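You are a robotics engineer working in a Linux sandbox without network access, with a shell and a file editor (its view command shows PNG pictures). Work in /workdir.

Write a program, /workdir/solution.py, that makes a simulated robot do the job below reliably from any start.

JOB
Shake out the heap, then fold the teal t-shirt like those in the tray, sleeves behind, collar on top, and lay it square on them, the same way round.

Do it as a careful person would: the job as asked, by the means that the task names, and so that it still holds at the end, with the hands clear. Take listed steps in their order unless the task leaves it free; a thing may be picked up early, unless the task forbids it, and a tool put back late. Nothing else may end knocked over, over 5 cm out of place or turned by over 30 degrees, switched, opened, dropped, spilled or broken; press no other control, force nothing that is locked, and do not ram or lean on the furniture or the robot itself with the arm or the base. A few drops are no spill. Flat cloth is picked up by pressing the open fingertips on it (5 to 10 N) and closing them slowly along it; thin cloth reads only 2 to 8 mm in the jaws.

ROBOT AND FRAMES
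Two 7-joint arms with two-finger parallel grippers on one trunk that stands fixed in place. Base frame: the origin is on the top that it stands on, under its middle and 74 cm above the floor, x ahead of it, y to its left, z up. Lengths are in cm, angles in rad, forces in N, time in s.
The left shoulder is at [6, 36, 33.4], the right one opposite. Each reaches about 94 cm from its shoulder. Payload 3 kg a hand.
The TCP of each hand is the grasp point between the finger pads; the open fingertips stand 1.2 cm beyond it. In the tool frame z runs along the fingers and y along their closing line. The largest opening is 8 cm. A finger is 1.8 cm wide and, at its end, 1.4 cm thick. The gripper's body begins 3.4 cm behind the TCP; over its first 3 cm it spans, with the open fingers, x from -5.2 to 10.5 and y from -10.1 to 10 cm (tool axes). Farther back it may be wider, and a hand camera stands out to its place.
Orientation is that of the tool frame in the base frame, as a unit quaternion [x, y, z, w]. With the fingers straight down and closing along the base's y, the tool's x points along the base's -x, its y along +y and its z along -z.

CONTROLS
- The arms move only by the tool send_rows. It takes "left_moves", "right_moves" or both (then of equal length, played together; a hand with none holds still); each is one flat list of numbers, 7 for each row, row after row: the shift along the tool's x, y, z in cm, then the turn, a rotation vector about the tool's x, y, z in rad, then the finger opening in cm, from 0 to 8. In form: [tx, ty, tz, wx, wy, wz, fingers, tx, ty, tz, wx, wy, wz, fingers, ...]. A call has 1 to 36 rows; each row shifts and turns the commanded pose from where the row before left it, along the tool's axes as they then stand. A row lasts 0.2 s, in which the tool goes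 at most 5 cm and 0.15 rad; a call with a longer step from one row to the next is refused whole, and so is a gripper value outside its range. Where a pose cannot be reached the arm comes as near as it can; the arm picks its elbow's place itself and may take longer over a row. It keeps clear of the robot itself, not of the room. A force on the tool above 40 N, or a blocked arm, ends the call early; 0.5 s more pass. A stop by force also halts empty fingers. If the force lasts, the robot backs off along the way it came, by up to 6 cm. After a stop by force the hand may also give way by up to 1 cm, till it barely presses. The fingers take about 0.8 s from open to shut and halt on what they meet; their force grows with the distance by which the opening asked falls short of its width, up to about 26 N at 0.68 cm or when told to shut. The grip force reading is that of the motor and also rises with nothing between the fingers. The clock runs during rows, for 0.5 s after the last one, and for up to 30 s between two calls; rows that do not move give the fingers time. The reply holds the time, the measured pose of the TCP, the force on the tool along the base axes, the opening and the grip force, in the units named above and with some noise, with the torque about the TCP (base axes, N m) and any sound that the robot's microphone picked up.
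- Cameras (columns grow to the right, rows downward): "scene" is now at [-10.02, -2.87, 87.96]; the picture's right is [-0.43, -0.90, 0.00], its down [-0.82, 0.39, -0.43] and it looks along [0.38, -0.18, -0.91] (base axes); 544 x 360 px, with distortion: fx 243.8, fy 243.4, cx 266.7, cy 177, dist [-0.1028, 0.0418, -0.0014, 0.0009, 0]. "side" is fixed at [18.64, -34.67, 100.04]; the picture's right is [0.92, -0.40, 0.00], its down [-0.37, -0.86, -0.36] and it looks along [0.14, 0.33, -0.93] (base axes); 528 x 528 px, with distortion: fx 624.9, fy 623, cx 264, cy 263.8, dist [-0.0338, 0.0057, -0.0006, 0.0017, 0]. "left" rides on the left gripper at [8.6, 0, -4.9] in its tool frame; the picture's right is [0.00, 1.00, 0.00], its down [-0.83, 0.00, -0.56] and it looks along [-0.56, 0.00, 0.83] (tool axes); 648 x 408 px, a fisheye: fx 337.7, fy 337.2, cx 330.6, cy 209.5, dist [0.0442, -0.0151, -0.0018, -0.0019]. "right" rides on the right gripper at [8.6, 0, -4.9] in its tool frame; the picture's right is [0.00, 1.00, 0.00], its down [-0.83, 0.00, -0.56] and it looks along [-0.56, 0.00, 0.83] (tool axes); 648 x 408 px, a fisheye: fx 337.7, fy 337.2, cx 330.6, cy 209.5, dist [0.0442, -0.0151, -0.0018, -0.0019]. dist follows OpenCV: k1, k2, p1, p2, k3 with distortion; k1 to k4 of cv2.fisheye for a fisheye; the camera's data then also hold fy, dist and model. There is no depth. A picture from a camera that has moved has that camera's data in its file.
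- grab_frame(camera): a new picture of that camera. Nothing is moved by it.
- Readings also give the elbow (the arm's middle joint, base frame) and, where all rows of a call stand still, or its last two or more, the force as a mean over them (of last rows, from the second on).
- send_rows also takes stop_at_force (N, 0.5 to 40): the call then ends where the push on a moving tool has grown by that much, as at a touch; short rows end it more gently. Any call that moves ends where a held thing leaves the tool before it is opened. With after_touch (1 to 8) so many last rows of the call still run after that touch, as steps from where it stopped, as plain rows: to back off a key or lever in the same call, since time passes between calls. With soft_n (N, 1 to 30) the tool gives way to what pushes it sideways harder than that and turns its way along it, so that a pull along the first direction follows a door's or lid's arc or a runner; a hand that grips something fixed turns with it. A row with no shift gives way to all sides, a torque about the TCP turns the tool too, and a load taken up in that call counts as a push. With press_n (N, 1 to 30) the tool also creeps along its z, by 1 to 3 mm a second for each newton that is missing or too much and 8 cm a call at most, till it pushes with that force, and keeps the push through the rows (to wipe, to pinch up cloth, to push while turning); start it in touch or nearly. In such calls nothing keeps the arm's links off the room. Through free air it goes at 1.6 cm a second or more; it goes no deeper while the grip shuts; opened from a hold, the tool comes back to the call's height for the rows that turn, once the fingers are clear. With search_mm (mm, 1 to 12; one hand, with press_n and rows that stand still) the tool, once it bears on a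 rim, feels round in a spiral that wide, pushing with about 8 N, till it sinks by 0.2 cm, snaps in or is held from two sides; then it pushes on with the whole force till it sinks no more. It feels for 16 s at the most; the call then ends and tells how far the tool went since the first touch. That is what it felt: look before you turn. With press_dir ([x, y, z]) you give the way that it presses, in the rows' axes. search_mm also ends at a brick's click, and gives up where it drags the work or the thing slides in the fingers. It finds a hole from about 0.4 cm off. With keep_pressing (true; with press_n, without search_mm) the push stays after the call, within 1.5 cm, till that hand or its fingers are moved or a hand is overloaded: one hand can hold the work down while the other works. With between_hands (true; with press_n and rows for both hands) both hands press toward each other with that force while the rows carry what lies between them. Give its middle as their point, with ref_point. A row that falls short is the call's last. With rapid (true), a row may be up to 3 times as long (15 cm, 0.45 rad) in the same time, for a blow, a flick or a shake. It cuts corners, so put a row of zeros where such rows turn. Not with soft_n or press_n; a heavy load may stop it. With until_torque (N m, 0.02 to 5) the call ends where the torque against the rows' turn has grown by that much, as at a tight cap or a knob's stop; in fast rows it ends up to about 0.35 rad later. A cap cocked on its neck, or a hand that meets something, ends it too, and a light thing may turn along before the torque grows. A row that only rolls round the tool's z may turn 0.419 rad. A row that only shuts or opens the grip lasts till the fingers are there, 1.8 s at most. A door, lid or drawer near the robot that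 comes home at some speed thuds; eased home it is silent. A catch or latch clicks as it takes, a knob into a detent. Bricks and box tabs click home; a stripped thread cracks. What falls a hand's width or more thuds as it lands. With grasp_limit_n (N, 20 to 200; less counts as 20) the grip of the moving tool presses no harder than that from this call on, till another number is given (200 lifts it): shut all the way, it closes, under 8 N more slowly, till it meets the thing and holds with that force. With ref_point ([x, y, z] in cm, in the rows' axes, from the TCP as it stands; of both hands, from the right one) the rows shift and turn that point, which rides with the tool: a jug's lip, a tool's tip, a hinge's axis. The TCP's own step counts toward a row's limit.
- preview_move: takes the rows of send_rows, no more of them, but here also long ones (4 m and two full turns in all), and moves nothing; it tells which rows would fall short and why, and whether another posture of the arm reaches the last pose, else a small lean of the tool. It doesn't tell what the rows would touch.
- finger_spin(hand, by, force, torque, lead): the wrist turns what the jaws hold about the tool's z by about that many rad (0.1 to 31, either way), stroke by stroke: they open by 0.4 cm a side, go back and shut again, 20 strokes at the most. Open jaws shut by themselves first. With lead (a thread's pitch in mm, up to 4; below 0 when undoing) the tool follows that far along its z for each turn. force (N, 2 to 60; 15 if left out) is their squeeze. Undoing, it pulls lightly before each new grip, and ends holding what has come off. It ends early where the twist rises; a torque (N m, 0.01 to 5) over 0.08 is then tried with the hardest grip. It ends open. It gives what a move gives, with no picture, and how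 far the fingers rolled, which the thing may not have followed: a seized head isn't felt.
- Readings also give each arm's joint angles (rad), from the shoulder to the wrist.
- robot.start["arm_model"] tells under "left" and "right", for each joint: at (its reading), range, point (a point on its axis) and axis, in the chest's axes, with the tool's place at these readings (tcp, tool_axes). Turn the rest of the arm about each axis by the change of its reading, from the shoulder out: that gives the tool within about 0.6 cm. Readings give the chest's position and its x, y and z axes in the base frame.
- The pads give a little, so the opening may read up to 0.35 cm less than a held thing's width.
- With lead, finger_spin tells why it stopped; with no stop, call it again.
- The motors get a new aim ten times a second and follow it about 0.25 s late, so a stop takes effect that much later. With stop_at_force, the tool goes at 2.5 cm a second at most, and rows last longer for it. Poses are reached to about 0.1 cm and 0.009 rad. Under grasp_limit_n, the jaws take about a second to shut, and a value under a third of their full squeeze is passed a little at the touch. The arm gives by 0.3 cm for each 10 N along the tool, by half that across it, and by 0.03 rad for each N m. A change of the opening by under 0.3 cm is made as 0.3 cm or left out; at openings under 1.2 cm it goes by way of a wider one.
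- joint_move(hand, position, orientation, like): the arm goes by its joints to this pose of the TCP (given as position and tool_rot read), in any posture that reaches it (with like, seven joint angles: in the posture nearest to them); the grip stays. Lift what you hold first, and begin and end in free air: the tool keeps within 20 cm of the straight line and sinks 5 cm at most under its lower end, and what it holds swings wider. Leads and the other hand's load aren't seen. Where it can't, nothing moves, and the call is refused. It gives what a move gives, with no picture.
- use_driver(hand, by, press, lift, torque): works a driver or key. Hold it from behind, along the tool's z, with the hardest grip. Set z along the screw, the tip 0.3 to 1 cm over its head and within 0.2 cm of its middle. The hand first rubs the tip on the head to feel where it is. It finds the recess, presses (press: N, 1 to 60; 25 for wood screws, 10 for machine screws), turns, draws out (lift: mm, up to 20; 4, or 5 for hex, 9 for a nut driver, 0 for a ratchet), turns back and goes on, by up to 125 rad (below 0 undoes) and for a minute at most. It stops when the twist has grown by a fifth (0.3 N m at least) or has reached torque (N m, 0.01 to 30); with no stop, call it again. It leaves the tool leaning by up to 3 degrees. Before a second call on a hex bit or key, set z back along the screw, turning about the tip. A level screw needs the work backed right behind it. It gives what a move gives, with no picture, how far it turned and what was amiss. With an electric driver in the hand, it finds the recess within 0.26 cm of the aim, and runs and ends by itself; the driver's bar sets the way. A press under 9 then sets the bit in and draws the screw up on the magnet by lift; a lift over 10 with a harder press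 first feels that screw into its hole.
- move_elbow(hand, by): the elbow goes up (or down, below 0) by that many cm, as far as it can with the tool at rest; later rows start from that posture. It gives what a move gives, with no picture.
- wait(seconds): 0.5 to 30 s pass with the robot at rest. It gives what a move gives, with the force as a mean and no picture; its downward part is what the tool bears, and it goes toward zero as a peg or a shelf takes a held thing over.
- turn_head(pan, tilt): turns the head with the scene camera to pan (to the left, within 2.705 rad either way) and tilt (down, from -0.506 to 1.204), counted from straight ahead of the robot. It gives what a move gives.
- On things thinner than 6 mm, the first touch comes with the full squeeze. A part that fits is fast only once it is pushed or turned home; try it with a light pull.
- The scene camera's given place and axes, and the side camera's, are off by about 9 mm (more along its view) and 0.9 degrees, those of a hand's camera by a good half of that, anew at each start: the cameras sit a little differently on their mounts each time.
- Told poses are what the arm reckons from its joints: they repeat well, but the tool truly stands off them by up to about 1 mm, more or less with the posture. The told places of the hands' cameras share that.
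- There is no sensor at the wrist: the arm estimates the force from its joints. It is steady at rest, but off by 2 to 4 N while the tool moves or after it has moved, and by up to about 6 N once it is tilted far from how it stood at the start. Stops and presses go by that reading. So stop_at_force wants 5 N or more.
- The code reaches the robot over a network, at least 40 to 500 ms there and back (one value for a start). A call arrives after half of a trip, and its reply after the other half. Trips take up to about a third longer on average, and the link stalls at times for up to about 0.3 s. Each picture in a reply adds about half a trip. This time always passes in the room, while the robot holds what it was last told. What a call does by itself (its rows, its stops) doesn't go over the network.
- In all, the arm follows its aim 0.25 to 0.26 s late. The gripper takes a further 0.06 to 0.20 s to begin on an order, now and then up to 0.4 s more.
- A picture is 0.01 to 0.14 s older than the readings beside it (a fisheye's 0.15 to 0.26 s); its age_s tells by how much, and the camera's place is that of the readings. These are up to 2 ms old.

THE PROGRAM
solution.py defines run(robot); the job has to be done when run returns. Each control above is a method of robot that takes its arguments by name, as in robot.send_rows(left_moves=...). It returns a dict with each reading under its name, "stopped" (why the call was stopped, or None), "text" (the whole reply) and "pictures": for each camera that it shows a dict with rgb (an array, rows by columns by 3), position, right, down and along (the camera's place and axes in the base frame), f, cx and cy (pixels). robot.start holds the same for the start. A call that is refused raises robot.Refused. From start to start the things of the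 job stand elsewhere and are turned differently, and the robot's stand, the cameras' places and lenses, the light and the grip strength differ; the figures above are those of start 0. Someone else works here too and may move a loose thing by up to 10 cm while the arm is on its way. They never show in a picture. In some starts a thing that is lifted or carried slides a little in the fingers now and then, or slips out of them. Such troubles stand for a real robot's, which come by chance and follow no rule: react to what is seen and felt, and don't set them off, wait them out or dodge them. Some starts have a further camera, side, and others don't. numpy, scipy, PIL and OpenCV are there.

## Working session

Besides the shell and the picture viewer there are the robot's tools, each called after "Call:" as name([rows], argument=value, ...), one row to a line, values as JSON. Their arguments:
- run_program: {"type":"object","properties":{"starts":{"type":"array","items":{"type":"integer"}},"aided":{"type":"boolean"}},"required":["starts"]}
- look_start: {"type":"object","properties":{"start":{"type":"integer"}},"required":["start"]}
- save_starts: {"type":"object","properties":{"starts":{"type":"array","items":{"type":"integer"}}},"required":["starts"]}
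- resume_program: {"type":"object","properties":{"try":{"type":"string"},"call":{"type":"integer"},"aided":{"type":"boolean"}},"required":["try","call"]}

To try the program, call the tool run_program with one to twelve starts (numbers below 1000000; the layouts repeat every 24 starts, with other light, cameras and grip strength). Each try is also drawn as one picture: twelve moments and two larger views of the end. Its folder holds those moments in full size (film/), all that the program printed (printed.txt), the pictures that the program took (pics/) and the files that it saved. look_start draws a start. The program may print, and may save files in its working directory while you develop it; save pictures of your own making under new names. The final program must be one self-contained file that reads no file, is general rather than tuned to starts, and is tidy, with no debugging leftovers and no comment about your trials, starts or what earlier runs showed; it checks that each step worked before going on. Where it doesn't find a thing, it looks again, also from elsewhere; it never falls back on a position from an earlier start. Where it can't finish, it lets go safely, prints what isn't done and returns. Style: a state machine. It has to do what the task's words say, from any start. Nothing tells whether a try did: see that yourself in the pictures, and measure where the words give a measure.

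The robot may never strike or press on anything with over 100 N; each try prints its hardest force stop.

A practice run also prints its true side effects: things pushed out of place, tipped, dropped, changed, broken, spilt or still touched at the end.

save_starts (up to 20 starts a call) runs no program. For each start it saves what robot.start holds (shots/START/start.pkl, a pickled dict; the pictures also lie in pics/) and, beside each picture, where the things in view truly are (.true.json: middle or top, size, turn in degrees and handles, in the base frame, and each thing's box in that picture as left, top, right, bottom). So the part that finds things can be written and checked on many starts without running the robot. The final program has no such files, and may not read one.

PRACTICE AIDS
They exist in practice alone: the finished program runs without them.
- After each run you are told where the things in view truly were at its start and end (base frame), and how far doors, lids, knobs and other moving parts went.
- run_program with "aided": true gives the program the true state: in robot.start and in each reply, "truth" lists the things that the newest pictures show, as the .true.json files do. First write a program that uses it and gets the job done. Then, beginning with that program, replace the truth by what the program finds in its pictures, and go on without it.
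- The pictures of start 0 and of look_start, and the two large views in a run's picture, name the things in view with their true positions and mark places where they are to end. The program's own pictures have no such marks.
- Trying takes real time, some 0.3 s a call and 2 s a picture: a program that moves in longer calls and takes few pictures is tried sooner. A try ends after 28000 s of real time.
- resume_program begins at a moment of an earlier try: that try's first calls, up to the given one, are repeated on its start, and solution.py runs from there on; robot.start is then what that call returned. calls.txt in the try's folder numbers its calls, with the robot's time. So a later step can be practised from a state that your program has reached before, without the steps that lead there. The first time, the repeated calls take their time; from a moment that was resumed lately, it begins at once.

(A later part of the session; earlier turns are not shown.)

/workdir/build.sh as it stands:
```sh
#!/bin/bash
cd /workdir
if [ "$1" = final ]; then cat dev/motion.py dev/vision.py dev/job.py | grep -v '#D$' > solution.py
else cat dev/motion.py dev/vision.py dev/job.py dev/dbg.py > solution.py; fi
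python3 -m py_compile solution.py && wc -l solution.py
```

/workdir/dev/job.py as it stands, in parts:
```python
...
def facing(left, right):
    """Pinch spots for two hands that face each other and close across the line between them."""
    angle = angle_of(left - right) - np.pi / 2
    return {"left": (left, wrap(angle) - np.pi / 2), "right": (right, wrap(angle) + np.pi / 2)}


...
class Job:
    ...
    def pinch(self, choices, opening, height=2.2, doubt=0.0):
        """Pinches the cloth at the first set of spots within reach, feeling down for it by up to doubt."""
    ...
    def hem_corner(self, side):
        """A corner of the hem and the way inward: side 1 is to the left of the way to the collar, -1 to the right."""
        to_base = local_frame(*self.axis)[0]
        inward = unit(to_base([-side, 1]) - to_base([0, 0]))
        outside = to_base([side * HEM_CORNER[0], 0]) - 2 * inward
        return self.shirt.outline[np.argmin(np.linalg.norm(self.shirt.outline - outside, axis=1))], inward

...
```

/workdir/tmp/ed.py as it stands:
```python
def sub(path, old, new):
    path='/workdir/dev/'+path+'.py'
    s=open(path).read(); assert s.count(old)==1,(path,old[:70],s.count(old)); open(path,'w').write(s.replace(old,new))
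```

```bash
cd /workdir && cat dev/vision.py; cat dev/dbg.py
```

```text
# ---------------------------------------------------------------- seeing

CAMERA_AT = np.array([8.6, 0.0, -4.9])
CLEAR_ROWS = 0.70            # share of a hand picture that lies above the fingers
CLEAR_MIDDLE = 0.435         # angle between the fingers and the middle of that share
MAP_LOW, MAP_HIGH, MAP_SCALE = np.array([4.0, -56.0]), np.array([78.0, 72.0]), 5.0


def project(picture, points, mount=np.zeros(6)):
    """Pixels of base-frame points in a hand picture; mount is the camera's shift and turn on its bracket."""
    axes = np.array([picture["right"], picture["down"], picture["along"]])
    d = ((points - np.asarray(picture["position"])) @ axes.T - mount[:3]) @ Rotation.from_rotvec(mount[3:]).as_matrix()
    radius = np.maximum(np.hypot(d[..., 0], d[..., 1]), 1e-9)
    angle = np.arctan2(radius, d[..., 2])
    scale = angle * np.polyval([*picture["dist"][::-1], 1.0], np.minimum(angle, 1.3) ** 2) / radius
    return np.stack([picture["cx"] + picture["f"] * d[..., 0] * scale,
                     picture["cy"] + picture["fy"] * d[..., 1] * scale], -1)


def to_map(points):
    return (np.asarray(points) - MAP_LOW) * MAP_SCALE


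def from_map(cells):
    return np.asarray(cells) / MAP_SCALE + MAP_LOW


def local_frame(origin, angle):
    """Functions between base points and (to the left, ahead) coordinates of a pose on the table."""
    axes = np.array([heading(angle + np.pi / 2), heading(angle)])
    return lambda uv: np.asarray(uv) @ axes + origin, lambda xy: (np.asarray(xy) - origin) @ axes.T


def dense(corners, spacing=0.5):
    """Evenly spaced points along a chain of corners."""
    corners = np.asarray(corners, float)
    run = np.concatenate([[0], np.cumsum(np.linalg.norm(np.diff(corners, axis=0), axis=1))])
    at = np.arange(0, run[-1], spacing)
    return np.column_stack([np.interp(at, run, c) for c in corners.T])


class Patch:
    """One teal region of a top view."""

    def __init__(self, teal, white, unseen):
        self.mask = ndimage.binary_fill_holes(teal)
        self.points = from_map(np.argwhere(self.mask))
        self.area = len(self.points) / MAP_SCALE ** 2
        self.middle = self.points.mean(0)
        self.cut = bool((ndimage.binary_dilation(self.mask, iterations=2) & unseen).any())
        self.motif = from_map(np.argwhere(self.mask & ~teal & white))
        self.motif_area = len(self.motif) / MAP_SCALE ** 2
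        cells = self.mask.astype(np.uint8)
        self.depths = (cv2.distanceTransform(cells, cv2.DIST_L2, 5)
                       - cv2.distanceTransform(1 - cells, cv2.DIST_L2, 5)) / MAP_SCALE
        ring = max(cv2.findContours(cells, cv2.RETR_EXTERNAL, cv2.CHAIN_APPROX_NONE)[0], key=len)[:, 0, ::-1]
        ring = ndimage.gaussian_filter1d(from_map(ring), 1.2, axis=0, mode="wrap")
        self.outline = dense(np.vstack([ring, ring[:1]]), 0.25)

    def depth(self, points):
        """How far inside the outline the points lie; below zero outside."""
        return ndimage.map_coordinates(self.depths, to_map(np.atleast_2d(points)).T, order=1, mode="nearest")

    def corners(self):
        """Corners that stick out, as (point, direction inward, sharpness in rad), the sharp and outlying ones first."""
        ring = self.outline
        sharp = np.zeros(len(ring))
        for n in (6, 14):
            back, ahead = unit(np.roll(ring, n, 0) - ring), unit(np.roll(ring, -n, 0) - ring)
            bulges = self.depth((np.roll(ring, n, 0) + np.roll(ring, -n, 0)) / 2) > 0
            sharp += np.where(bulges, np.pi - np.arccos(np.clip(np.sum(back * ahead, 1), -1, 1)), 0) / 2
        peaks = np.flatnonzero((sharp == ndimage.maximum_filter1d(sharp, 21, mode="wrap")) & (sharp >= min(0.6, sharp.max())))
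        merit = sharp[peaks] + 0.1 * np.linalg.norm(ring[peaks] - self.middle, axis=1)
        return [(ring[i], unit(back[i] + ahead[i]), sharp[i]) for i in peaks[np.argsort(-merit)]]

    def fit(self, shape, origin, angle):
        """Lays a chain of points on the outline, from a first guess: origin, angle and the mean misfit."""
        def misfit(p):
            return self.depth(local_frame(p[:2], p[2])[0](shape))
        p = least_squares(misfit, [*origin, angle], loss="soft_l1", f_scale=0.5, x_scale=[1, 1, 0.05], max_nfev=15).x
        return p[:2], p[2], float(np.abs(misfit(p)).mean())


class TopView:
    """A hand picture redrawn as seen from straight above a level plane."""

    def __init__(self, picture, height, mount):
        self.picture, self.height, self.mount = picture, height, mount
        size = ((MAP_HIGH - MAP_LOW) * MAP_SCALE).astype(int)
        ground = from_map(np.moveaxis(np.indices(size), 0, -1))
        pixels = project(picture, np.dstack([ground, np.full(size, height)]), mount).astype(np.float32)
        rows, columns = picture["rgb"].shape[:2]
        unseen = (pixels < 1).any(-1) | (pixels[..., 0] > columns - 2) | (pixels[..., 1] > CLEAR_ROWS * rows)
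        rgb = cv2.remap(picture["rgb"], pixels[..., 0], pixels[..., 1], cv2.INTER_LINEAR).astype(np.float32)
        rgb = cv2.GaussianBlur(rgb, (0, 0), 0.9) + 1.0
        seen = rgb[~unseen][::7]
        spread = np.ptp(seen, axis=1) / seen.mean(1)
        grey = np.median(seen[spread <= max(0.25, np.quantile(spread, 0.2))], axis=0)
        self.rgb = rgb = rgb / grey
        tint = ((rgb[..., 1] + rgb[..., 2]) / 2 - rgb[..., 0]) / rgb.sum(-1)
        teal = ndimage.binary_opening((tint > 0.075) & (rgb[..., 1] > 1.15 * rgb[..., 0]) & ~unseen, iterations=2)
        white = rgb[..., 0] > 1.5 * np.median(rgb[teal, 0]) if teal.any() else teal
        self.brown = ndimage.binary_opening((tint < -0.05) & ~unseen, iterations=1)
        self.unseen = unseen
        labels, count = ndimage.label(teal)
        areas = ndimage.sum_labels(teal, labels, np.arange(1, count + 1)) / MAP_SCALE ** 2
        self.patches = [Patch(labels == i + 1, white, unseen) for i in np.argsort(-areas)[:4] if areas[i] > 40]

    def table_end(self, lane):
        """How far ahead the table reaches along this line, as far as the view shows."""
        row, first = to_map([45.0, lane - 20]).astype(int)
        beyond = (self.brown | self.unseen)[row:, first:first + int(40 * MAP_SCALE)].mean(1) > 0.3
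        return 45.0 + np.argmax(np.append(beyond, True)) / MAP_SCALE


def viewing_pose(side, target, height, yaw=0.0, slant=0.0):
    """A pose whose camera, at this height, has the target in the middle, seen at this slant or as near it as is easy."""
    poses = []
    for angle in slant + np.arange(0, 0.7, 0.04):
        pose = np.array([0, 0, 0, yaw, *(heading(yaw) * (angle - CLEAR_MIDDLE))])
        camera = [*(np.asarray(target[:2]) - heading(yaw) * height * np.tan(min(angle, 1.0))), height]
        pose[:3] = camera - tool_matrix(pose) @ CAMERA_AT
        poses.append(pose)
    return min(poses, key=lambda p: round(pose_strain(side, p), 1))


# ---------------------------------------------------------------- the shirt's shape

# Half the outline of the flat shirt: to the side of its middle line, and up from the hem.
HEM_CORNER, ARMPIT, CUFF_LOW, CUFF_HIGH = (15.5, 0.0), (15.6, 25.3), (19.5, 25.0), (23.8, 33.5)
SHOULDER_END, NECK_PEAK, NECK_DIP = (13.0, 39.5), (5.1, 43.0), (0.0, 40.8)


def both_sides(half):
    points = dense(half, 1.0)
    return np.vstack([points, points * [-1, 1]])


HEM_SHAPE = both_sides([(0.5, 0), HEM_CORNER, (HEM_CORNER[0], 18.0)])
NECK_SHAPE = both_sides([(11.0, 40.4), NECK_PEAK, (3.0, 41.3), NECK_DIP])
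RIGHT_HEM_SHAPE = HEM_SHAPE[HEM_SHAPE[:, 0] < 3]
HALF_FOLDED_SHAPE = np.vstack([RIGHT_HEM_SHAPE, NECK_SHAPE[NECK_SHAPE[:, 0] < 6]])


def find_hem(patch):
    """The best place for the hem and the sides above it: the hem's middle, the way to the collar, the misfit."""
    guesses = []
    for angle in np.arange(0, 2 * np.pi, 0.1):
        to_base, to_local = local_frame(patch.middle, angle)
        u, v = to_local(patch.outline).T
        band = u[(v >= min(v.min() + 4, v.max())) & (v < v.min() + 16)]
        origin = to_base([(band.min() + band.max()) / 2, v.min() + 0.5])
        guesses.append((np.abs(patch.depth(local_frame(origin, angle)[0](HEM_SHAPE))).mean(), angle, origin))
    guesses.sort(key=lambda g: g[0])
    return min((patch.fit(HEM_SHAPE, origin, angle) for _, angle, origin in guesses[:4]), key=lambda f: f[2])

_T0 = time.time()
def log(*a):
    with open("log.txt", "a") as f:
        print(*[np.round(x, 2).tolist() if isinstance(x, np.ndarray) else (round(float(x), 2) if isinstance(x, (float, np.floating)) else x) for x in a], file=f)
def say(g, tag):
    r = g.read
    log(f"[{tag}] t={r['clock']} real={time.time()-_T0:.0f}", *[f"{s[0].upper()} {np.round(g.pose(s),2).tolist()} gap={r[s+'_finger_gap']} F={r[s+'_contact_force']} E={np.round(r[s+'_elbow']).tolist()}" for s in SIDES])
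def truth(r, tag=""):
    for t in r.get("truth") or []:
        if t["name"] == "teal t-shirt":
            log("  TRUTH", tag, {k: t[k] for k in ("centre", "top_z", "own_corners", "neck", "lies_open") if k in t})
def snap(g, cam, tag=""):
    truth(g.robot.grab_frame(camera=cam), tag)
```

```bash
cd /workdir && sed -n 310,520p dev/job.py
```

```text
        self.pile_angle, self.pile_print = angle, patch.motif.mean(0)
        log("pile", self.pile_middle, np.degrees(angle), np.array(self.pile_size), patch.area, patch.motif.mean(0) - self.pile_middle)  #D

    def find_pile(self, near):
        """Looks at the pile from straight above, searching for it first if need be; returns that view."""
        tries = [(near, 38.0), (near, 58.0), ((52.0, 30.0), 58.0), ((34.0, 30.0), 58.0), ((44.0, 0.0), 58.0)]
        for _ in range(8):
            target, height = tries.pop(0)
            view = self.look(target, height, self.pile_top - 0.7)
            patch = self.pile_patch(view)
            if patch is not None and height < 40:
                self.measure_pile(patch)
                return view
            if patch is not None:
                tries.insert(0, (patch.middle, 38.0))
            if not tries:
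                break
        raise Miss("the pile is not to be seen")

    def follow_pile(self, picture):
        """Moves the pile's place along with its print, if this picture shows that elsewhere; tells whether it did."""
        patches = TopView(picture, self.pile_top, self.mount).patches
        marks = np.vstack([np.zeros((0, 2)), *(p.motif for p in patches)])
        marks = marks[np.linalg.norm(marks - self.pile_print, axis=1) < 15]
        if len(marks):
            marks = marks[np.linalg.norm(marks - np.median(marks, 0), axis=1) < 6]
        shift = marks.mean(0) - self.pile_print if len(marks) > 330 else np.zeros(2)
        log("follow", len(marks), shift)  #D
        if np.linalg.norm(shift) < 2.0:
            return False
        self.pile_middle, self.pile_print = self.pile_middle + shift, self.pile_print + shift
        return True

    def choose_lane(self):
        """Puts the lane a little to the right, where both wrists stay well bent and the fingers have room beside the tray."""
        pinches = np.array([(NEAREST + 7.0, 22.0), (NEAREST + 31.0, 24.5), (NEAREST + 38.0, 23.5)])
        self.lane = next((y for y in np.arange(-8.0, -14.0, -0.5) if self.beyond_pile(pinches + [0, y]).min() > 10), -14.0)
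        log("lane", self.lane)  #D

    # ------------------------------------------------------------ states

    def survey(self):
        """Finds the pile, learns from its print how the hand camera sits, and finds the table's end and the heap."""
        self.find_pile(np.array([45.0, 36.0]))
        sightings = []
        for shift, height, yaw, slant in ((0, 24, -1.5, 0.8), (0, 24, 1.5, 0.8), (-20, 30, 0, 0), (-8, 58, 0, 0), (0, 38, 0, 0)):
            view = self.look(self.pile_middle + [0, shift], height, self.pile_top, yaw, slant)
            patch = self.pile_patch(view)
            if patch is not None and np.linalg.norm(patch.motif.mean(0) - self.pile_print) < 4.5:
                sightings.append(sighting(view, patch))
        if len(sightings) < 3:
            raise Setback("the pile did not stay in view")
        self.mount, mark = calibrate(sightings, np.array([*self.pile_print, self.pile_top]))
        self.pile_top = mark[2]
        self.find_pile(self.pile_middle)
        self.choose_lane()
        self.edge = self.look(np.array([56.0, self.lane]), 50.0, 0.0).table_end(self.lane)
        log("edge", self.edge)  #D
        self.find_shirt(np.array([34.0, self.lane - 12]), 55.0)
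        return self.shake_out

    def shake_out(self):
        """Takes the shirt by one corner; after a miss, by another."""
        corners = [c for c in self.handles + self.shirt.corners() if self.beyond_pile(c[0]) > 8 and c[0][0] < self.edge - 2]
        self.handles, self.shakes = [], 0
        if not corners:
            return self.take_back
        corners = np.roll([c[:2] for c in corners[:5]], -self.misses, axis=0)
        self.pinch([{"left": (p + 2.0 * d, wrap(angle_of(d), middle_yaw("left", p), np.pi))} for p, d in corners], 4.5)
        return self.hang

    def take_back(self):
        """Takes the shirt where it lies on the pile."""
        over = self.shirt.points[self.beyond_pile(self.shirt.points) > 2]
        to_base, to_local = local_frame(self.pile_middle, self.pile_angle)
        room = np.array(self.pile_size) / 2 - 4
        offset = np.clip(to_local(over.mean(0)), -room, room) if len(over) > 100 else np.array([0, room[1]])
        self.travel({"right": PARKED})
        self.pinch([{"left": (to_base(offset * (1 - 0.5 * (self.misses % 3))), self.pile_angle - np.pi / 2)}],
                   4.5, self.pile_top + 3.2, 1.5)
        self.lift(["left"], 25.0)
        return self.hang

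    def hang(self):
        """Shakes the shirt in one hand and draws it out over the table."""
        self.hangs, self.shakes, self.lays, self.grips = self.hangs + 1, self.shakes + 1, 0, None
        self.lift(["left"], 10.0)
        self.move({"left": [easy_pose("left", [44, -18, 56], -np.pi / 2)]})
        self.arms.raise_elbows()
        self.shake(["left"])
        self.move({"left": [easy_pose("left", [44, y, z], -np.pi / 2) for y, z in ((-27, 49), (-14, 39), (2, 25), (16, 10))]})
        self.check_hold(["left"])
        return self.take_end

    def take_end(self):
        """Takes the end that hung lowest with the other hand. A shirt that has not fallen open to its full length
        is shaken once more; one that hangs doubled is taken by another corner."""
        hand = self.arms.pose("left")[:2]
        for attempt, distance in enumerate((34, 28, 34, 22)):
            self.travel({"right": viewing_pose("right", hand - [0, distance], 36.0, 1.2, 0.3)})
            patch = self.loose_patch(self.view("right", 0.8), 40)
            if patch is None:
                continue
            end = patch.outline[np.argmax(np.linalg.norm(patch.outline - hand, axis=1))]
            inward = unit(patch.points[np.linalg.norm(patch.points - end, axis=1) < 4].mean(0) - end)
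            log("tail", end, inward)  #D
            length = np.linalg.norm(end - hand)
            if length < 40.0 and self.shakes < 2:
                self.travel({"right": PARKED})
                return self.hang
            if length < 30.0 and self.hangs % 3:
                self.release(["left"])
                self.travel({"right": PARKED})
                self.shirt, self.handles = patch, [c for c in patch.corners() if np.linalg.norm(c[0] - hand) > 0.7 * length]
                return self.shake_out
            point = end + (1.8 + 0.5 * attempt) * inward
            try:
                self.pinch([{"right": (point, wrap(angle_of(hand - point), np.pi / 2))}], 4.5)
            except Miss:
                self.release(["right"])
                continue
            self.check_hold(SIDES)
            return self.open_out
        raise Setback("the shirt's end could not be taken")

    def lay(self, slack, widest, track):
        """Lifts the shirt by the two held corners, shakes it and lays it down along a track of (x, z)."""
        self.lays, self.pulls, self.grips = self.lays + 1, 0, None
        x, y, z, half, angle = self.bar()[:5]
        taut = min(half + slack, widest)
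        lane = self.lane - max(taut - 22.5, 0)
        self.carry([Bar(np.clip(x, 32, 52), y, z + 9, half, angle), Bar(50, lane, 43, taut)], rest=1)
        self.check_hold(SIDES)
        self.arms.raise_elbows()
        self.shake(SIDES)
        say(self.arms, "up")  #D
        stations = [Bar(x, lane, z, taut) for x, z in track]
        self.carry(stations[:1], rest=3)
        self.carry(stations[1:], rest=1)
        say(self.arms, "laid")  #D
        self.check_hold(SIDES)
        self.release(SIDES)
        self.misses = 0

    def open_out(self):
        """Lays the shirt, held at two far corners, toward the robot, so that its other corners show."""
        self.lay(1.5, 26.0, [(self.near + 41.7, 37.0), (self.near + 7.7, 3.0)])
        self.grips = [self.arms.pose(s)[:2] for s in SIDES]
        return self.inspect

    def lies_flat(self):
        """Whether the shirt lies spread in its place; if so, its axis is set from hem and neck."""
        origin, angle = self.axis
        tips = np.array([self.sleeve_tip(s) for s in (1, -1)])
        log("tips", tips)  #D
        least = 18.0 if self.collar_hangs or self.lays > 2 else 21.0
        if not (-2 < origin[0] - self.near < 4 and tips[:, 0].min() > least and tips[:, 1].min() > 29.0):
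            return False
        if not self.collar_hangs:
            neck, misfit = find_neck(self.shirt, origin, angle)
            skew, length = local_frame(origin, angle)[1](neck)
            log("neck", skew, length, misfit)  #D
            if misfit > 1.0 or abs(skew) > 3 or not -2.0 < length - NECK_DIP[1] < 2.2:
                return False
            angle = angle_of(neck - origin)
        shoulders = local_frame(origin, angle)[0]([(u, min(38.5, self.edge - origin[0] - 0.5)) for u in (10, -10)])
        self.axis = origin, angle
        return self.shirt.depth(shoulders).min() > 0

    def inspect(self):
        """Looks at how the shirt lies and chooses what to do with it."""
        try:
            patch = self.find_shirt(np.array([self.near + 22, self.lane]))
        except Setback:
            return self.check
        origin, angle, misfit = find_hem(patch)
        log("inspect area", patch.area, "cut", patch.cut, "hem", origin, np.degrees(wrap(angle)), misfit, "motif", patch.motif_area, "edge", self.edge)  #D
        self.axis, self.front_up = (origin, wrap(angle)), patch.motif_area > 4
        if self.beyond_pile(patch.points).min() < 0:
            return self.shake_out
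        if self.follow_pile(self.sight.picture):
            self.choose_lane()
        hem_shows = misfit < 0.75 and patch.area > 650
        if hem_shows and not self.front_up and abs(wrap(angle)) < 0.25:
            if self.lies_flat():
                return self.fold_left
            if origin[0] > self.near + 2 and self.pulls < 2 and self.misses < 3:
                return self.draw_flat
        if self.lays > 4 or self.misses > 2 or not (hem_shows or self.grips):
            self.handles = [self.hem_corner(-1 if self.front_up else 1)] if hem_shows else []
            return self.shake_out
        return self.take_sleeves if hem_shows else self.take_corners

    def take_corners(self):
        """Takes the sleeve that hung lowest and the one that was held.
        If the lowest corner is no sleeve, the shirt is hung anew from there."""
        corners = self.shirt.corners()
        across = heading(angle_of(self.grips[0] - self.grips[1]) + np.pi / 2)
        held = [min(corners, key=lambda c: np.linalg.norm(c[0] - grip) - 3 * c[2]) for grip in self.grips]
        lowest = max(corners, key=lambda c: abs((c[0] - held[0][0]) @ across) + 4 * c[2])
        hem, sleeve = sorted(held, key=lambda c: np.linalg.norm(c[0] - lowest[0]))
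        span, flank = (np.linalg.norm(lowest[0] - c[0]) for c in (sleeve, hem))
        log("corners", span, flank, hem[0], sleeve[0], lowest[0])  #D
        if not (39.5 < span < 53.5 and 14.0 < flank < 41.0) or self.shirt.area < 760:
            self.handles = [lowest]
            return self.shake_out
        self.pinch(pairings(*(point + (1.7 + 0.5 * self.misses) * inward for point, inward, _ in (sleeve, lowest))), 4.0)
        return self.lay_out

    def take_sleeves(self):
        """Takes the shirt's own left sleeve with the left hand and its right one with the other, so that its back will
```

```bash
cd /workdir && sed -n 272,312p dev/job.py; cp dev/job.py old/job_056.py; cat tmp/ed.py; cat tmp/sm.py; cat tmp/q.py; ls
```

```text
    def loose_patch(self, view, least=150):
        """The largest teal patch that is not just the pile."""
        for patch in view.patches:
            if patch.area > least and (np.linalg.norm(patch.middle - self.pile_middle) > 14 or patch.area > 640):
                return patch
        return None

    def find_shirt(self, near, height=60.0):
        """Looks at the shirt from above; where it is missed or cut off, looks again from elsewhere."""
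        places, patch = [(x, y) for y in VIEW_RANGE[:, 1] for x in VIEW_RANGE[:, 0]], None
        for _ in range(6):
            self.sight = self.look(near, height)
            patch = self.loose_patch(self.sight)
            if patch is not None:
                middle = np.clip((patch.points.min(0) + patch.points.max(0)) / 2, *VIEW_RANGE)
                if not patch.cut or np.linalg.norm(middle - near) < 1.5:
                    break
                near, height = middle, 62.0
            elif places:
                near = np.array(places.pop(0))
            else:
                break
        if patch is None:
            raise Setback("the shirt is not to be seen on the table")
        self.shirt = patch
        return patch

    def pile_patch(self, view):
        """The patch that looks like a folded shirt with its print on top."""
        piles = [p for p in view.patches if 250 < p.area < 560 and p.motif_area > 8 and not p.cut
                 and p.area > 0.9 * cv2.contourArea(cv2.convexHull(p.outline.astype(np.float32)))]
        return max(piles, key=lambda p: p.middle[1], default=None)

    def measure_pile(self, patch):
        angle = angle_of(patch.motif.mean(0) - patch.middle)
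        for _ in range(3):
            self.pile_middle, angle, *self.pile_size = box_of(patch, angle)
        self.pile_angle, self.pile_print = angle, patch.motif.mean(0)
        log("pile", self.pile_middle, np.degrees(angle), np.array(self.pile_size), patch.area, patch.motif.mean(0) - self.pile_middle)  #D

def sub(path, old, new):
    path='/workdir/dev/'+path+'.py'
    s=open(path).read(); assert s.count(old)==1,(path,old[:70],s.count(old)); open(path,'w').write(s.replace(old,new))
import sys,re
run=int(sys.argv[1])
for s in sys.argv[2:]:
    print('=====',s)
    for l in open(f'/workdir/runs/{run:03d}_start{s}/log.txt'):
        l=l.strip()
        if l.startswith('[STATE'): print('\n'+l.split(']')[0][7:],l.split()[2],end=' | ')
        elif l.startswith(('TRUTH','[up','[lifted','[over','[laid','[landed','[stacked','calibrate','tail','unsettled','follow','pile','lane')): continue
        elif l.startswith('[pinched'): print('gaps',re.findall(r'gap=(\S+)',l),end=' ')
        else: print(l[:260],end='; ')
    print()
import sys,re,json,ast,numpy as np,glob
# q.py RUN starts... : the end state in the true frame of the pile's top shirt
run=int(sys.argv[1])
def arrs(l): return [json.loads(x) for x in re.findall(r'\[[^\]\[]*\]',l)]
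for s in sys.argv[2:]:
    L=open(f'/workdir/runs/{run:03d}_start{s}/log.txt').read().split('\n')
    if not any(l.startswith('check') for l in L): continue
    T=[l for l in L if 'TRUTH' in l]
    p=[l for l in L if l.startswith('pile')][-1]; mid=np.array(arrs(p)[0]); a=np.radians(float(p.split(']')[1].split()[0]))
    ax=np.array([[-np.sin(a),np.cos(a)],[np.cos(a),np.sin(a)]])
    f=lambda q:np.round(ax@(np.array(q[:2])-mid),1).tolist()
    m=[l for l in L if l.startswith('measure')]
    c=[l for l in L if l.startswith('check')][-1]
    out=f"{s} pile {mid} {np.degrees(a):.1f} | packet {' '.join(m[-1].split()[3:])} | {c[6:]}"
    if T:
        t=ast.literal_eval(T[-1][T[-1].index('{'):])
        out+=f"\n      centre {f(t['centre'])} neck {f(t['neck'])} hems {f(t['own_corners'][0])} {f(t['own_corners'][1])} top {t['top_z']}"
    print(out)
__pycache__
build.sh
dev
ex
exp.py
old
pics
runs
shots
solution.py
start0
tmp
```

```bash
cd /workdir/tmp && cat > p1.py <<'E'
from ed import sub
sub('job', "end = min(2 * (length - self.pile_size[1]) - 3.6, length - 2.8)", "end = min(2 * (length - self.pile_size[1]) - 4.4, length - 3.3)")
sub('job', """# The hands' way over the pile with the hanging packet: ahead of the pile's middle, above its top, and their lean.
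STACKING_TRACK = [(-16.2, 25.5, -0.3), (-15.5, 21.2, -0.3), (-10.9, 17.2, -0.3), (-4.0, 10.5, -0.2), (2.2, 6.2, -0.3), (7.6, 4.2, -0.4)]
HELD_GAP = 0.1               # the jaws read at least this with cloth in them
MOST_HANGS, MOST_MISSES, TIME_LIMIT = 20, 9, 1800.0
""", """HELD_GAP = 0.1               # the jaws read at least this with cloth in them
MOST_HANGS, MOST_MISSES, TIME_LIMIT = 20, 9, 1800.0

# The hands' way over the pile with the hanging packet: ahead of the pile's middle, above its top, and their lean.
STACKING_TRACK = [(-16.5, 25.5, -0.3), (-15.8, 21.2, -0.3), (-11.2, 17.2, -0.3),
                  (-4.3, 10.5, -0.2), (1.9, 6.2, -0.3), (7.25, 4.2, -0.4)]
""")
sub('job', """        self.pinch([facing(*(point + (2.1 + 0.4 * self.misses) * inward for point, inward in map(self.hem_corner, (1, -1))))], 3.5)
""", """        corners = [self.hem_corner(side) for side in (1, -1)]
        self.pinch([facing(*(point + (2.4 + 0.4 * self.misses) * inward for point, inward in corners))], 4.0)
""")
E
python3 p1.py && cd .. && sed -n '/^NEAREST/,/^class Job/p' dev/job.py && python3 tmp/q.py 56 152 153 154 155 156 157 158 159 160 161 162 188; ls runs/056_start152 runs/056_start152/*|head -80
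```

```text
NEAREST = 21.0               # both hands can work side by side from this far ahead
VIEW_RANGE = np.array([[30.0, -22.0], [55.0, 12.0]])      # where the left camera can look straight down from high up
HELD_GAP = 0.1               # the jaws read at least this with cloth in them
MOST_HANGS, MOST_MISSES, TIME_LIMIT = 20, 9, 1800.0

# The hands' way over the pile with the hanging packet: ahead of the pile's middle, above its top, and their lean.
STACKING_TRACK = [(-16.5, 25.5, -0.3), (-15.8, 21.2, -0.3), (-11.2, 17.2, -0.3),
                  (-4.3, 10.5, -0.2), (1.9, 6.2, -0.3), (7.25, 4.2, -0.4)]
TIME_LIMIT = 450.0  #D


class Job:
152 pile [43.19 39.64] 1.1 | packet 0.01 width 18.73 length 22.02 out 0.15 | [-9.91, -10.82] [9.4, 11.61] 387.0 22.16 print 0.42 -1.02 3.49 overhang 1.05
      centre [-0.1, 1.2] neck [0.2, -9.8] hems [-6.7, -9.0] [5.2, -7.6] top 8.2
153 pile [41.55 39.05] 9.8 | packet -0.04 width 18.31 length 22.13 out 0.22 | [-9.54, -10.49] [8.98, 11.79] 381.64 22.36 print 0.17 -0.16 3.19 overhang 0.86
      centre [-0.2, 1.6] neck [-0.0, -9.5] hems [-4.3, -9.2] [3.4, -8.8] top 8.2
154 pile [43.78 40.38] 7.1 | packet -0.01 width 17.15 length 22.42 out 0.21 | [-8.74, -10.2] [8.8, 12.31] 363.52 21.04 print 0.5 2.25 3.52 overhang 1.57
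      centre [0.2, 3.2] neck [0.0, -7.1] hems [-4.3, -8.8] [4.7, -7.8] top 8.5
155 pile [48.2  33.51] -6.6 | packet -0.03 width 17.68 length 24.31 out 0.71 | [-9.54, -11.97] [9.78, 10.72] 378.68 20.96 print -1.1 0.86 3.89 overhang 1.07
      centre [0.0, 1.3] neck [-0.9, -9.0] hems [-6.2, -11.5] [9.0, -10.5] top 8.3
156 pile [47.95 41.51] 11.8 | packet 0.04 width 19.61 length 22.0 out 0.16 | [-11.39, -11.89] [10.01, 12.81] 419.36 20.24 print 0.7 -0.84 3.62 overhang 2.38
      centre [-0.2, 1.8] neck [-1.1, -9.7] hems [-7.7, -6.7] [3.8, -8.6] top 7.9
157 pile [45.93 39.99] 3.9 | packet 0.04 width 19.21 length 21.73 out 0.24 | [-10.13, -11.45] [10.59, 11.68] 413.44 21.84 print 0.52 -1.3 3.23 overhang 1.73
      centre [0.1, 1.1] neck [0.5, -10.5] hems [-6.8, -8.1] [5.9, -8.1] top 8.8
158 pile [51.25 33.85] 6.6 | packet 0.02 width 19.0 length 23.54 out 0.28 | [-10.03, -10.7] [10.74, 11.55] 407.36 23.24 print 0.42 0.62 4.17 overhang 1.68
      centre [0.3, 1.7] neck [-0.2, -8.8] hems [-6.0, -10.0] [5.9, -9.8] top 8.2
159 pile [50.56 35.94] 8.8 | packet -0.04 width 17.76 length 22.55 out 0.16 | [-10.14, -10.36] [8.99, 12.81] 381.36 20.92 print 0.24 1.79 2.85 overhang 2.04
      centre [-0.2, 2.7] neck [-1.4, -7.8] hems [-6.3, -7.6] [4.3, -10.1] top 8.0
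160 pile [50.04 34.85] -2.1 | packet -0.02 width 18.95 length 22.39 out 0.34 | [-10.03, -10.43] [9.7, 11.88] 389.92 22.12 print 1.17 0.75 4.23 overhang 1.14
      centre [0.5, 1.8] neck [0.7, -8.8] hems [-4.9, -9.2] [6.3, -8.6] top 8.6
161 pile [47.05 35.89] 8.4 | packet -0.02 width 19.23 length 23.1 out 0.16 | [-11.15, -11.52] [9.46, 12.14] 426.32 22.56 print -0.37 -0.26 4.82 overhang 2.03
      centre [-0.4, 1.2] neck [-0.6, -9.8] hems [-5.8, -9.0] [5.2, -10.0] top 8.3
162 pile [49.2  39.42] 9.4 | packet -0.02 width 19.06 length 23.1 out 0.38 | [-10.73, -10.65] [9.58, 12.34] 404.88 23.6 print 0.23 0.67 3.24 overhang 1.9
      centre [0.1, 1.9] neck [-1.6, -8.7] hems [-7.9, -9.0] [3.9, -9.2] top 7.9
188 pile [38.74 40.56] 5.9 | packet -0.02 width 19.3 length 21.83 out 0.48 | [-9.78, -10.49] [11.13, 11.86] 402.24 21.8 print -0.3 -0.05 3.65 overhang 2.34
      centre [0.2, 1.5] neck [-0.9, -9.2] hems [-3.7, -10.1] [7.6, -9.1] top 8.3
runs/056_start152/calls.txt
runs/056_start152/film.png
runs/056_start152/log.txt
runs/056_start152/printed.txt
runs/056_start152/solution.py

runs/056_start152:
calls.txt
film
film.png
log.txt
pics
printed.txt
solution.py

runs/056_start152/film:
00_0s.png
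01_18s.png
02_37s.png
03_61s.png
04_81s.png
05_103s.png
06_129s.png
07_157s.png
08_185s.png
09_235s.png
10_277s.png
11_310s.png

runs/056_start152/pics:
000_left.json
000_left.png
000_right.json
000_right.png
000_scene.json
000_scene.png
000_side.json
000_side.png
005_left.json
005_left.png
009_left.json
009_left.png
013_left.json
013_left.png
017_left.json
017_left.png
020_left.json
020_left.png
024_left.json
024_left.png
026_left.json
026_left.png
029_left.json
029_left.png
033_left.json
033_left.png
049_right.json
049_right.png
068_left.json
068_left.png
092_left.json
092_left.png
108_left.json
108_left.png
125_left.json
125_left.png
141_left.json
141_left.png
158_left.json
158_left.png
162_left.json
162_left.png
172_left.json
172_left.png
174_right.json
174_right.png
182_left.json
182_left.png
191_left.json
191_left.png
```

```bash
cd /workdir && sed -i '/^TIME_LIMIT = 450.0  #D$/d' dev/job.py && ./build.sh final && grep -nE '\blog\(|\bsay\(|truth|time\.|#D|open\(' solution.py; awk 'length>120{print FILENAME": "FNR": "length}' solution.py; python3 -m pyflakes solution.py 2>&1 | head; python3 - <<'E'
import re,ast
src=open('/workdir/solution.py').read()
tree=ast.parse(src)
names=set()
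for n in ast.walk(tree):
    if isinstance(n,(ast.FunctionDef,ast.ClassDef)): names.add(n.name)
    if isinstance(n,ast.Name) and isinstance(n.ctx,ast.Store): names.add(n.id)
    if isinstance(n,ast.Attribute) and isinstance(n.ctx,ast.Store): names.add(n.attr)
    if isinstance(n,ast.arg): names.add(n.arg)
for k in sorted(names):
    if len(re.findall(r'\b'+k+r'\b',src))<2: print('once',k)
for n in ast.walk(tree):
    if isinstance(n,ast.FunctionDef) and not ast.get_docstring(n): print('nodoc',n.name,end='; ')
E
```

```text
1092 solution.py
solution.py: 88: 126
solution.py: 210: 121
solution.py: 287: 126
solution.py: 332: 121
solution.py: 707: 126
solution.py: 709: 123
solution.py: 717: 129
solution.py: 734: 124
solution.py: 761: 126
solution.py: 783: 124
solution.py: 870: 121
solution.py: 916: 121
solution.py: 935: 132
solution.py: 996: 123
solution.py: 1002: 122
solution.py: 1025: 128
solution.py: 1029: 124
python3.13: No module named pyflakes
once ARMPIT
once CUFF_LOW
once SHOULDER_END
nodoc unit; nodoc heading; nodoc angle_of; nodoc wrap; nodoc pose_strain; nodoc easy_pose; nodoc to_map; nodoc from_map; nodoc both_sides; nodoc reprojection; nodoc bar_poses; nodoc run; nodoc __init__; nodoc gap; nodoc pose; nodoc __init__; nodoc __init__; nodoc misfit; nodoc added_strain; nodoc __init__; nodoc move; nodoc travel; nodoc check_hold; nodoc lift; nodoc shake; nodoc view; nodoc look; nodoc measure_pile; nodoc fold_left; nodoc withdraw; nodoc worth_going_on; nodoc misfit; 
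```

```bash
cd /workdir && for n in 88 210 287 332 707 709 717 734 761 783 870 916 935 996 1002 1025 1029; do sed -n "${n}p" solution.py; done
```

```text
    crowding = np.interp(wrist[:, 2], [23, 33], [20, 27.5]) - np.linalg.norm(wrist[:, :2] - SHOULDER[OTHER[side]][:2], axis=1)
            across = heading(angle_of((pose[:3] - HAND_LENGTH * finger_axis(pose[4:]) - SHOULDER[side])[:2]) + np.pi / 2)
        peaks = np.flatnonzero((sharp == ndimage.maximum_filter1d(sharp, 21, mode="wrap")) & (sharp >= min(0.6, sharp.max())))
    """A pose whose camera, at this height, has the target in the middle, seen at this slant or as near it as is easy."""
        """Puts the lane a little to the right, where both wrists stay well bent and the fingers have room beside the tray."""
        self.lane = next((y for y in np.arange(-8.0, -14.0, -0.5) if self.beyond_pile(pinches + [0, y]).min() > 10), -14.0)
        for shift, height, yaw, slant in ((0, 24, -1.5, 0.8), (0, 24, 1.5, 0.8), (-20, 30, 0, 0), (-8, 58, 0, 0), (0, 38, 0, 0)):
        corners = [c for c in self.handles + self.shirt.corners() if self.beyond_pile(c[0]) > 8 and c[0][0] < self.edge - 2]
        self.move({"left": [easy_pose("left", [44, y, z], -np.pi / 2) for y, z in ((-27, 49), (-14, 39), (2, 25), (16, 10))]})
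                self.shirt, self.handles = patch, [c for c in patch.corners() if np.linalg.norm(c[0] - hand) > 0.7 * length]
        self.pinch(pairings(*(point + (1.7 + 0.5 * self.misses) * inward for point, inward, _ in (sleeve, lowest))), 4.0)
        self.carry([Bar(x + 0.5 * ahead, y, 12.0, half, angle)] + [Bar(x, line, z, half) for x, z in track], 3.5, rest=1)
                           for a, b, z, c in ((0.6, 0, 1.5, 0.6), (-0.1, 0.2, 1.5, 0.75), (-0.7, 0.7, 2, 0.4), (-1, 1, landing, 0))]
        if abs(width - self.pile_size[0] - 1.3) > 3.0 or abs(length - self.pile_size[1] - 1.0) > 3.5 or sticking_out > 2.0:
        self.carry([Bar(*to_base([0, v]), z, half, angle) for v, z in ((3, 8), (9, 18), (14, 25), (14, 31))], 3.5, rest=4)
            shoulders.append(out[end & (ahead <= max(ahead[end].min(), (ahead[end].min() + ahead[end].max()) / 2 - 0.5))].max())
        """The station of the hands this far ahead of the pile's middle and above its top, set against the packet's skew."""
```

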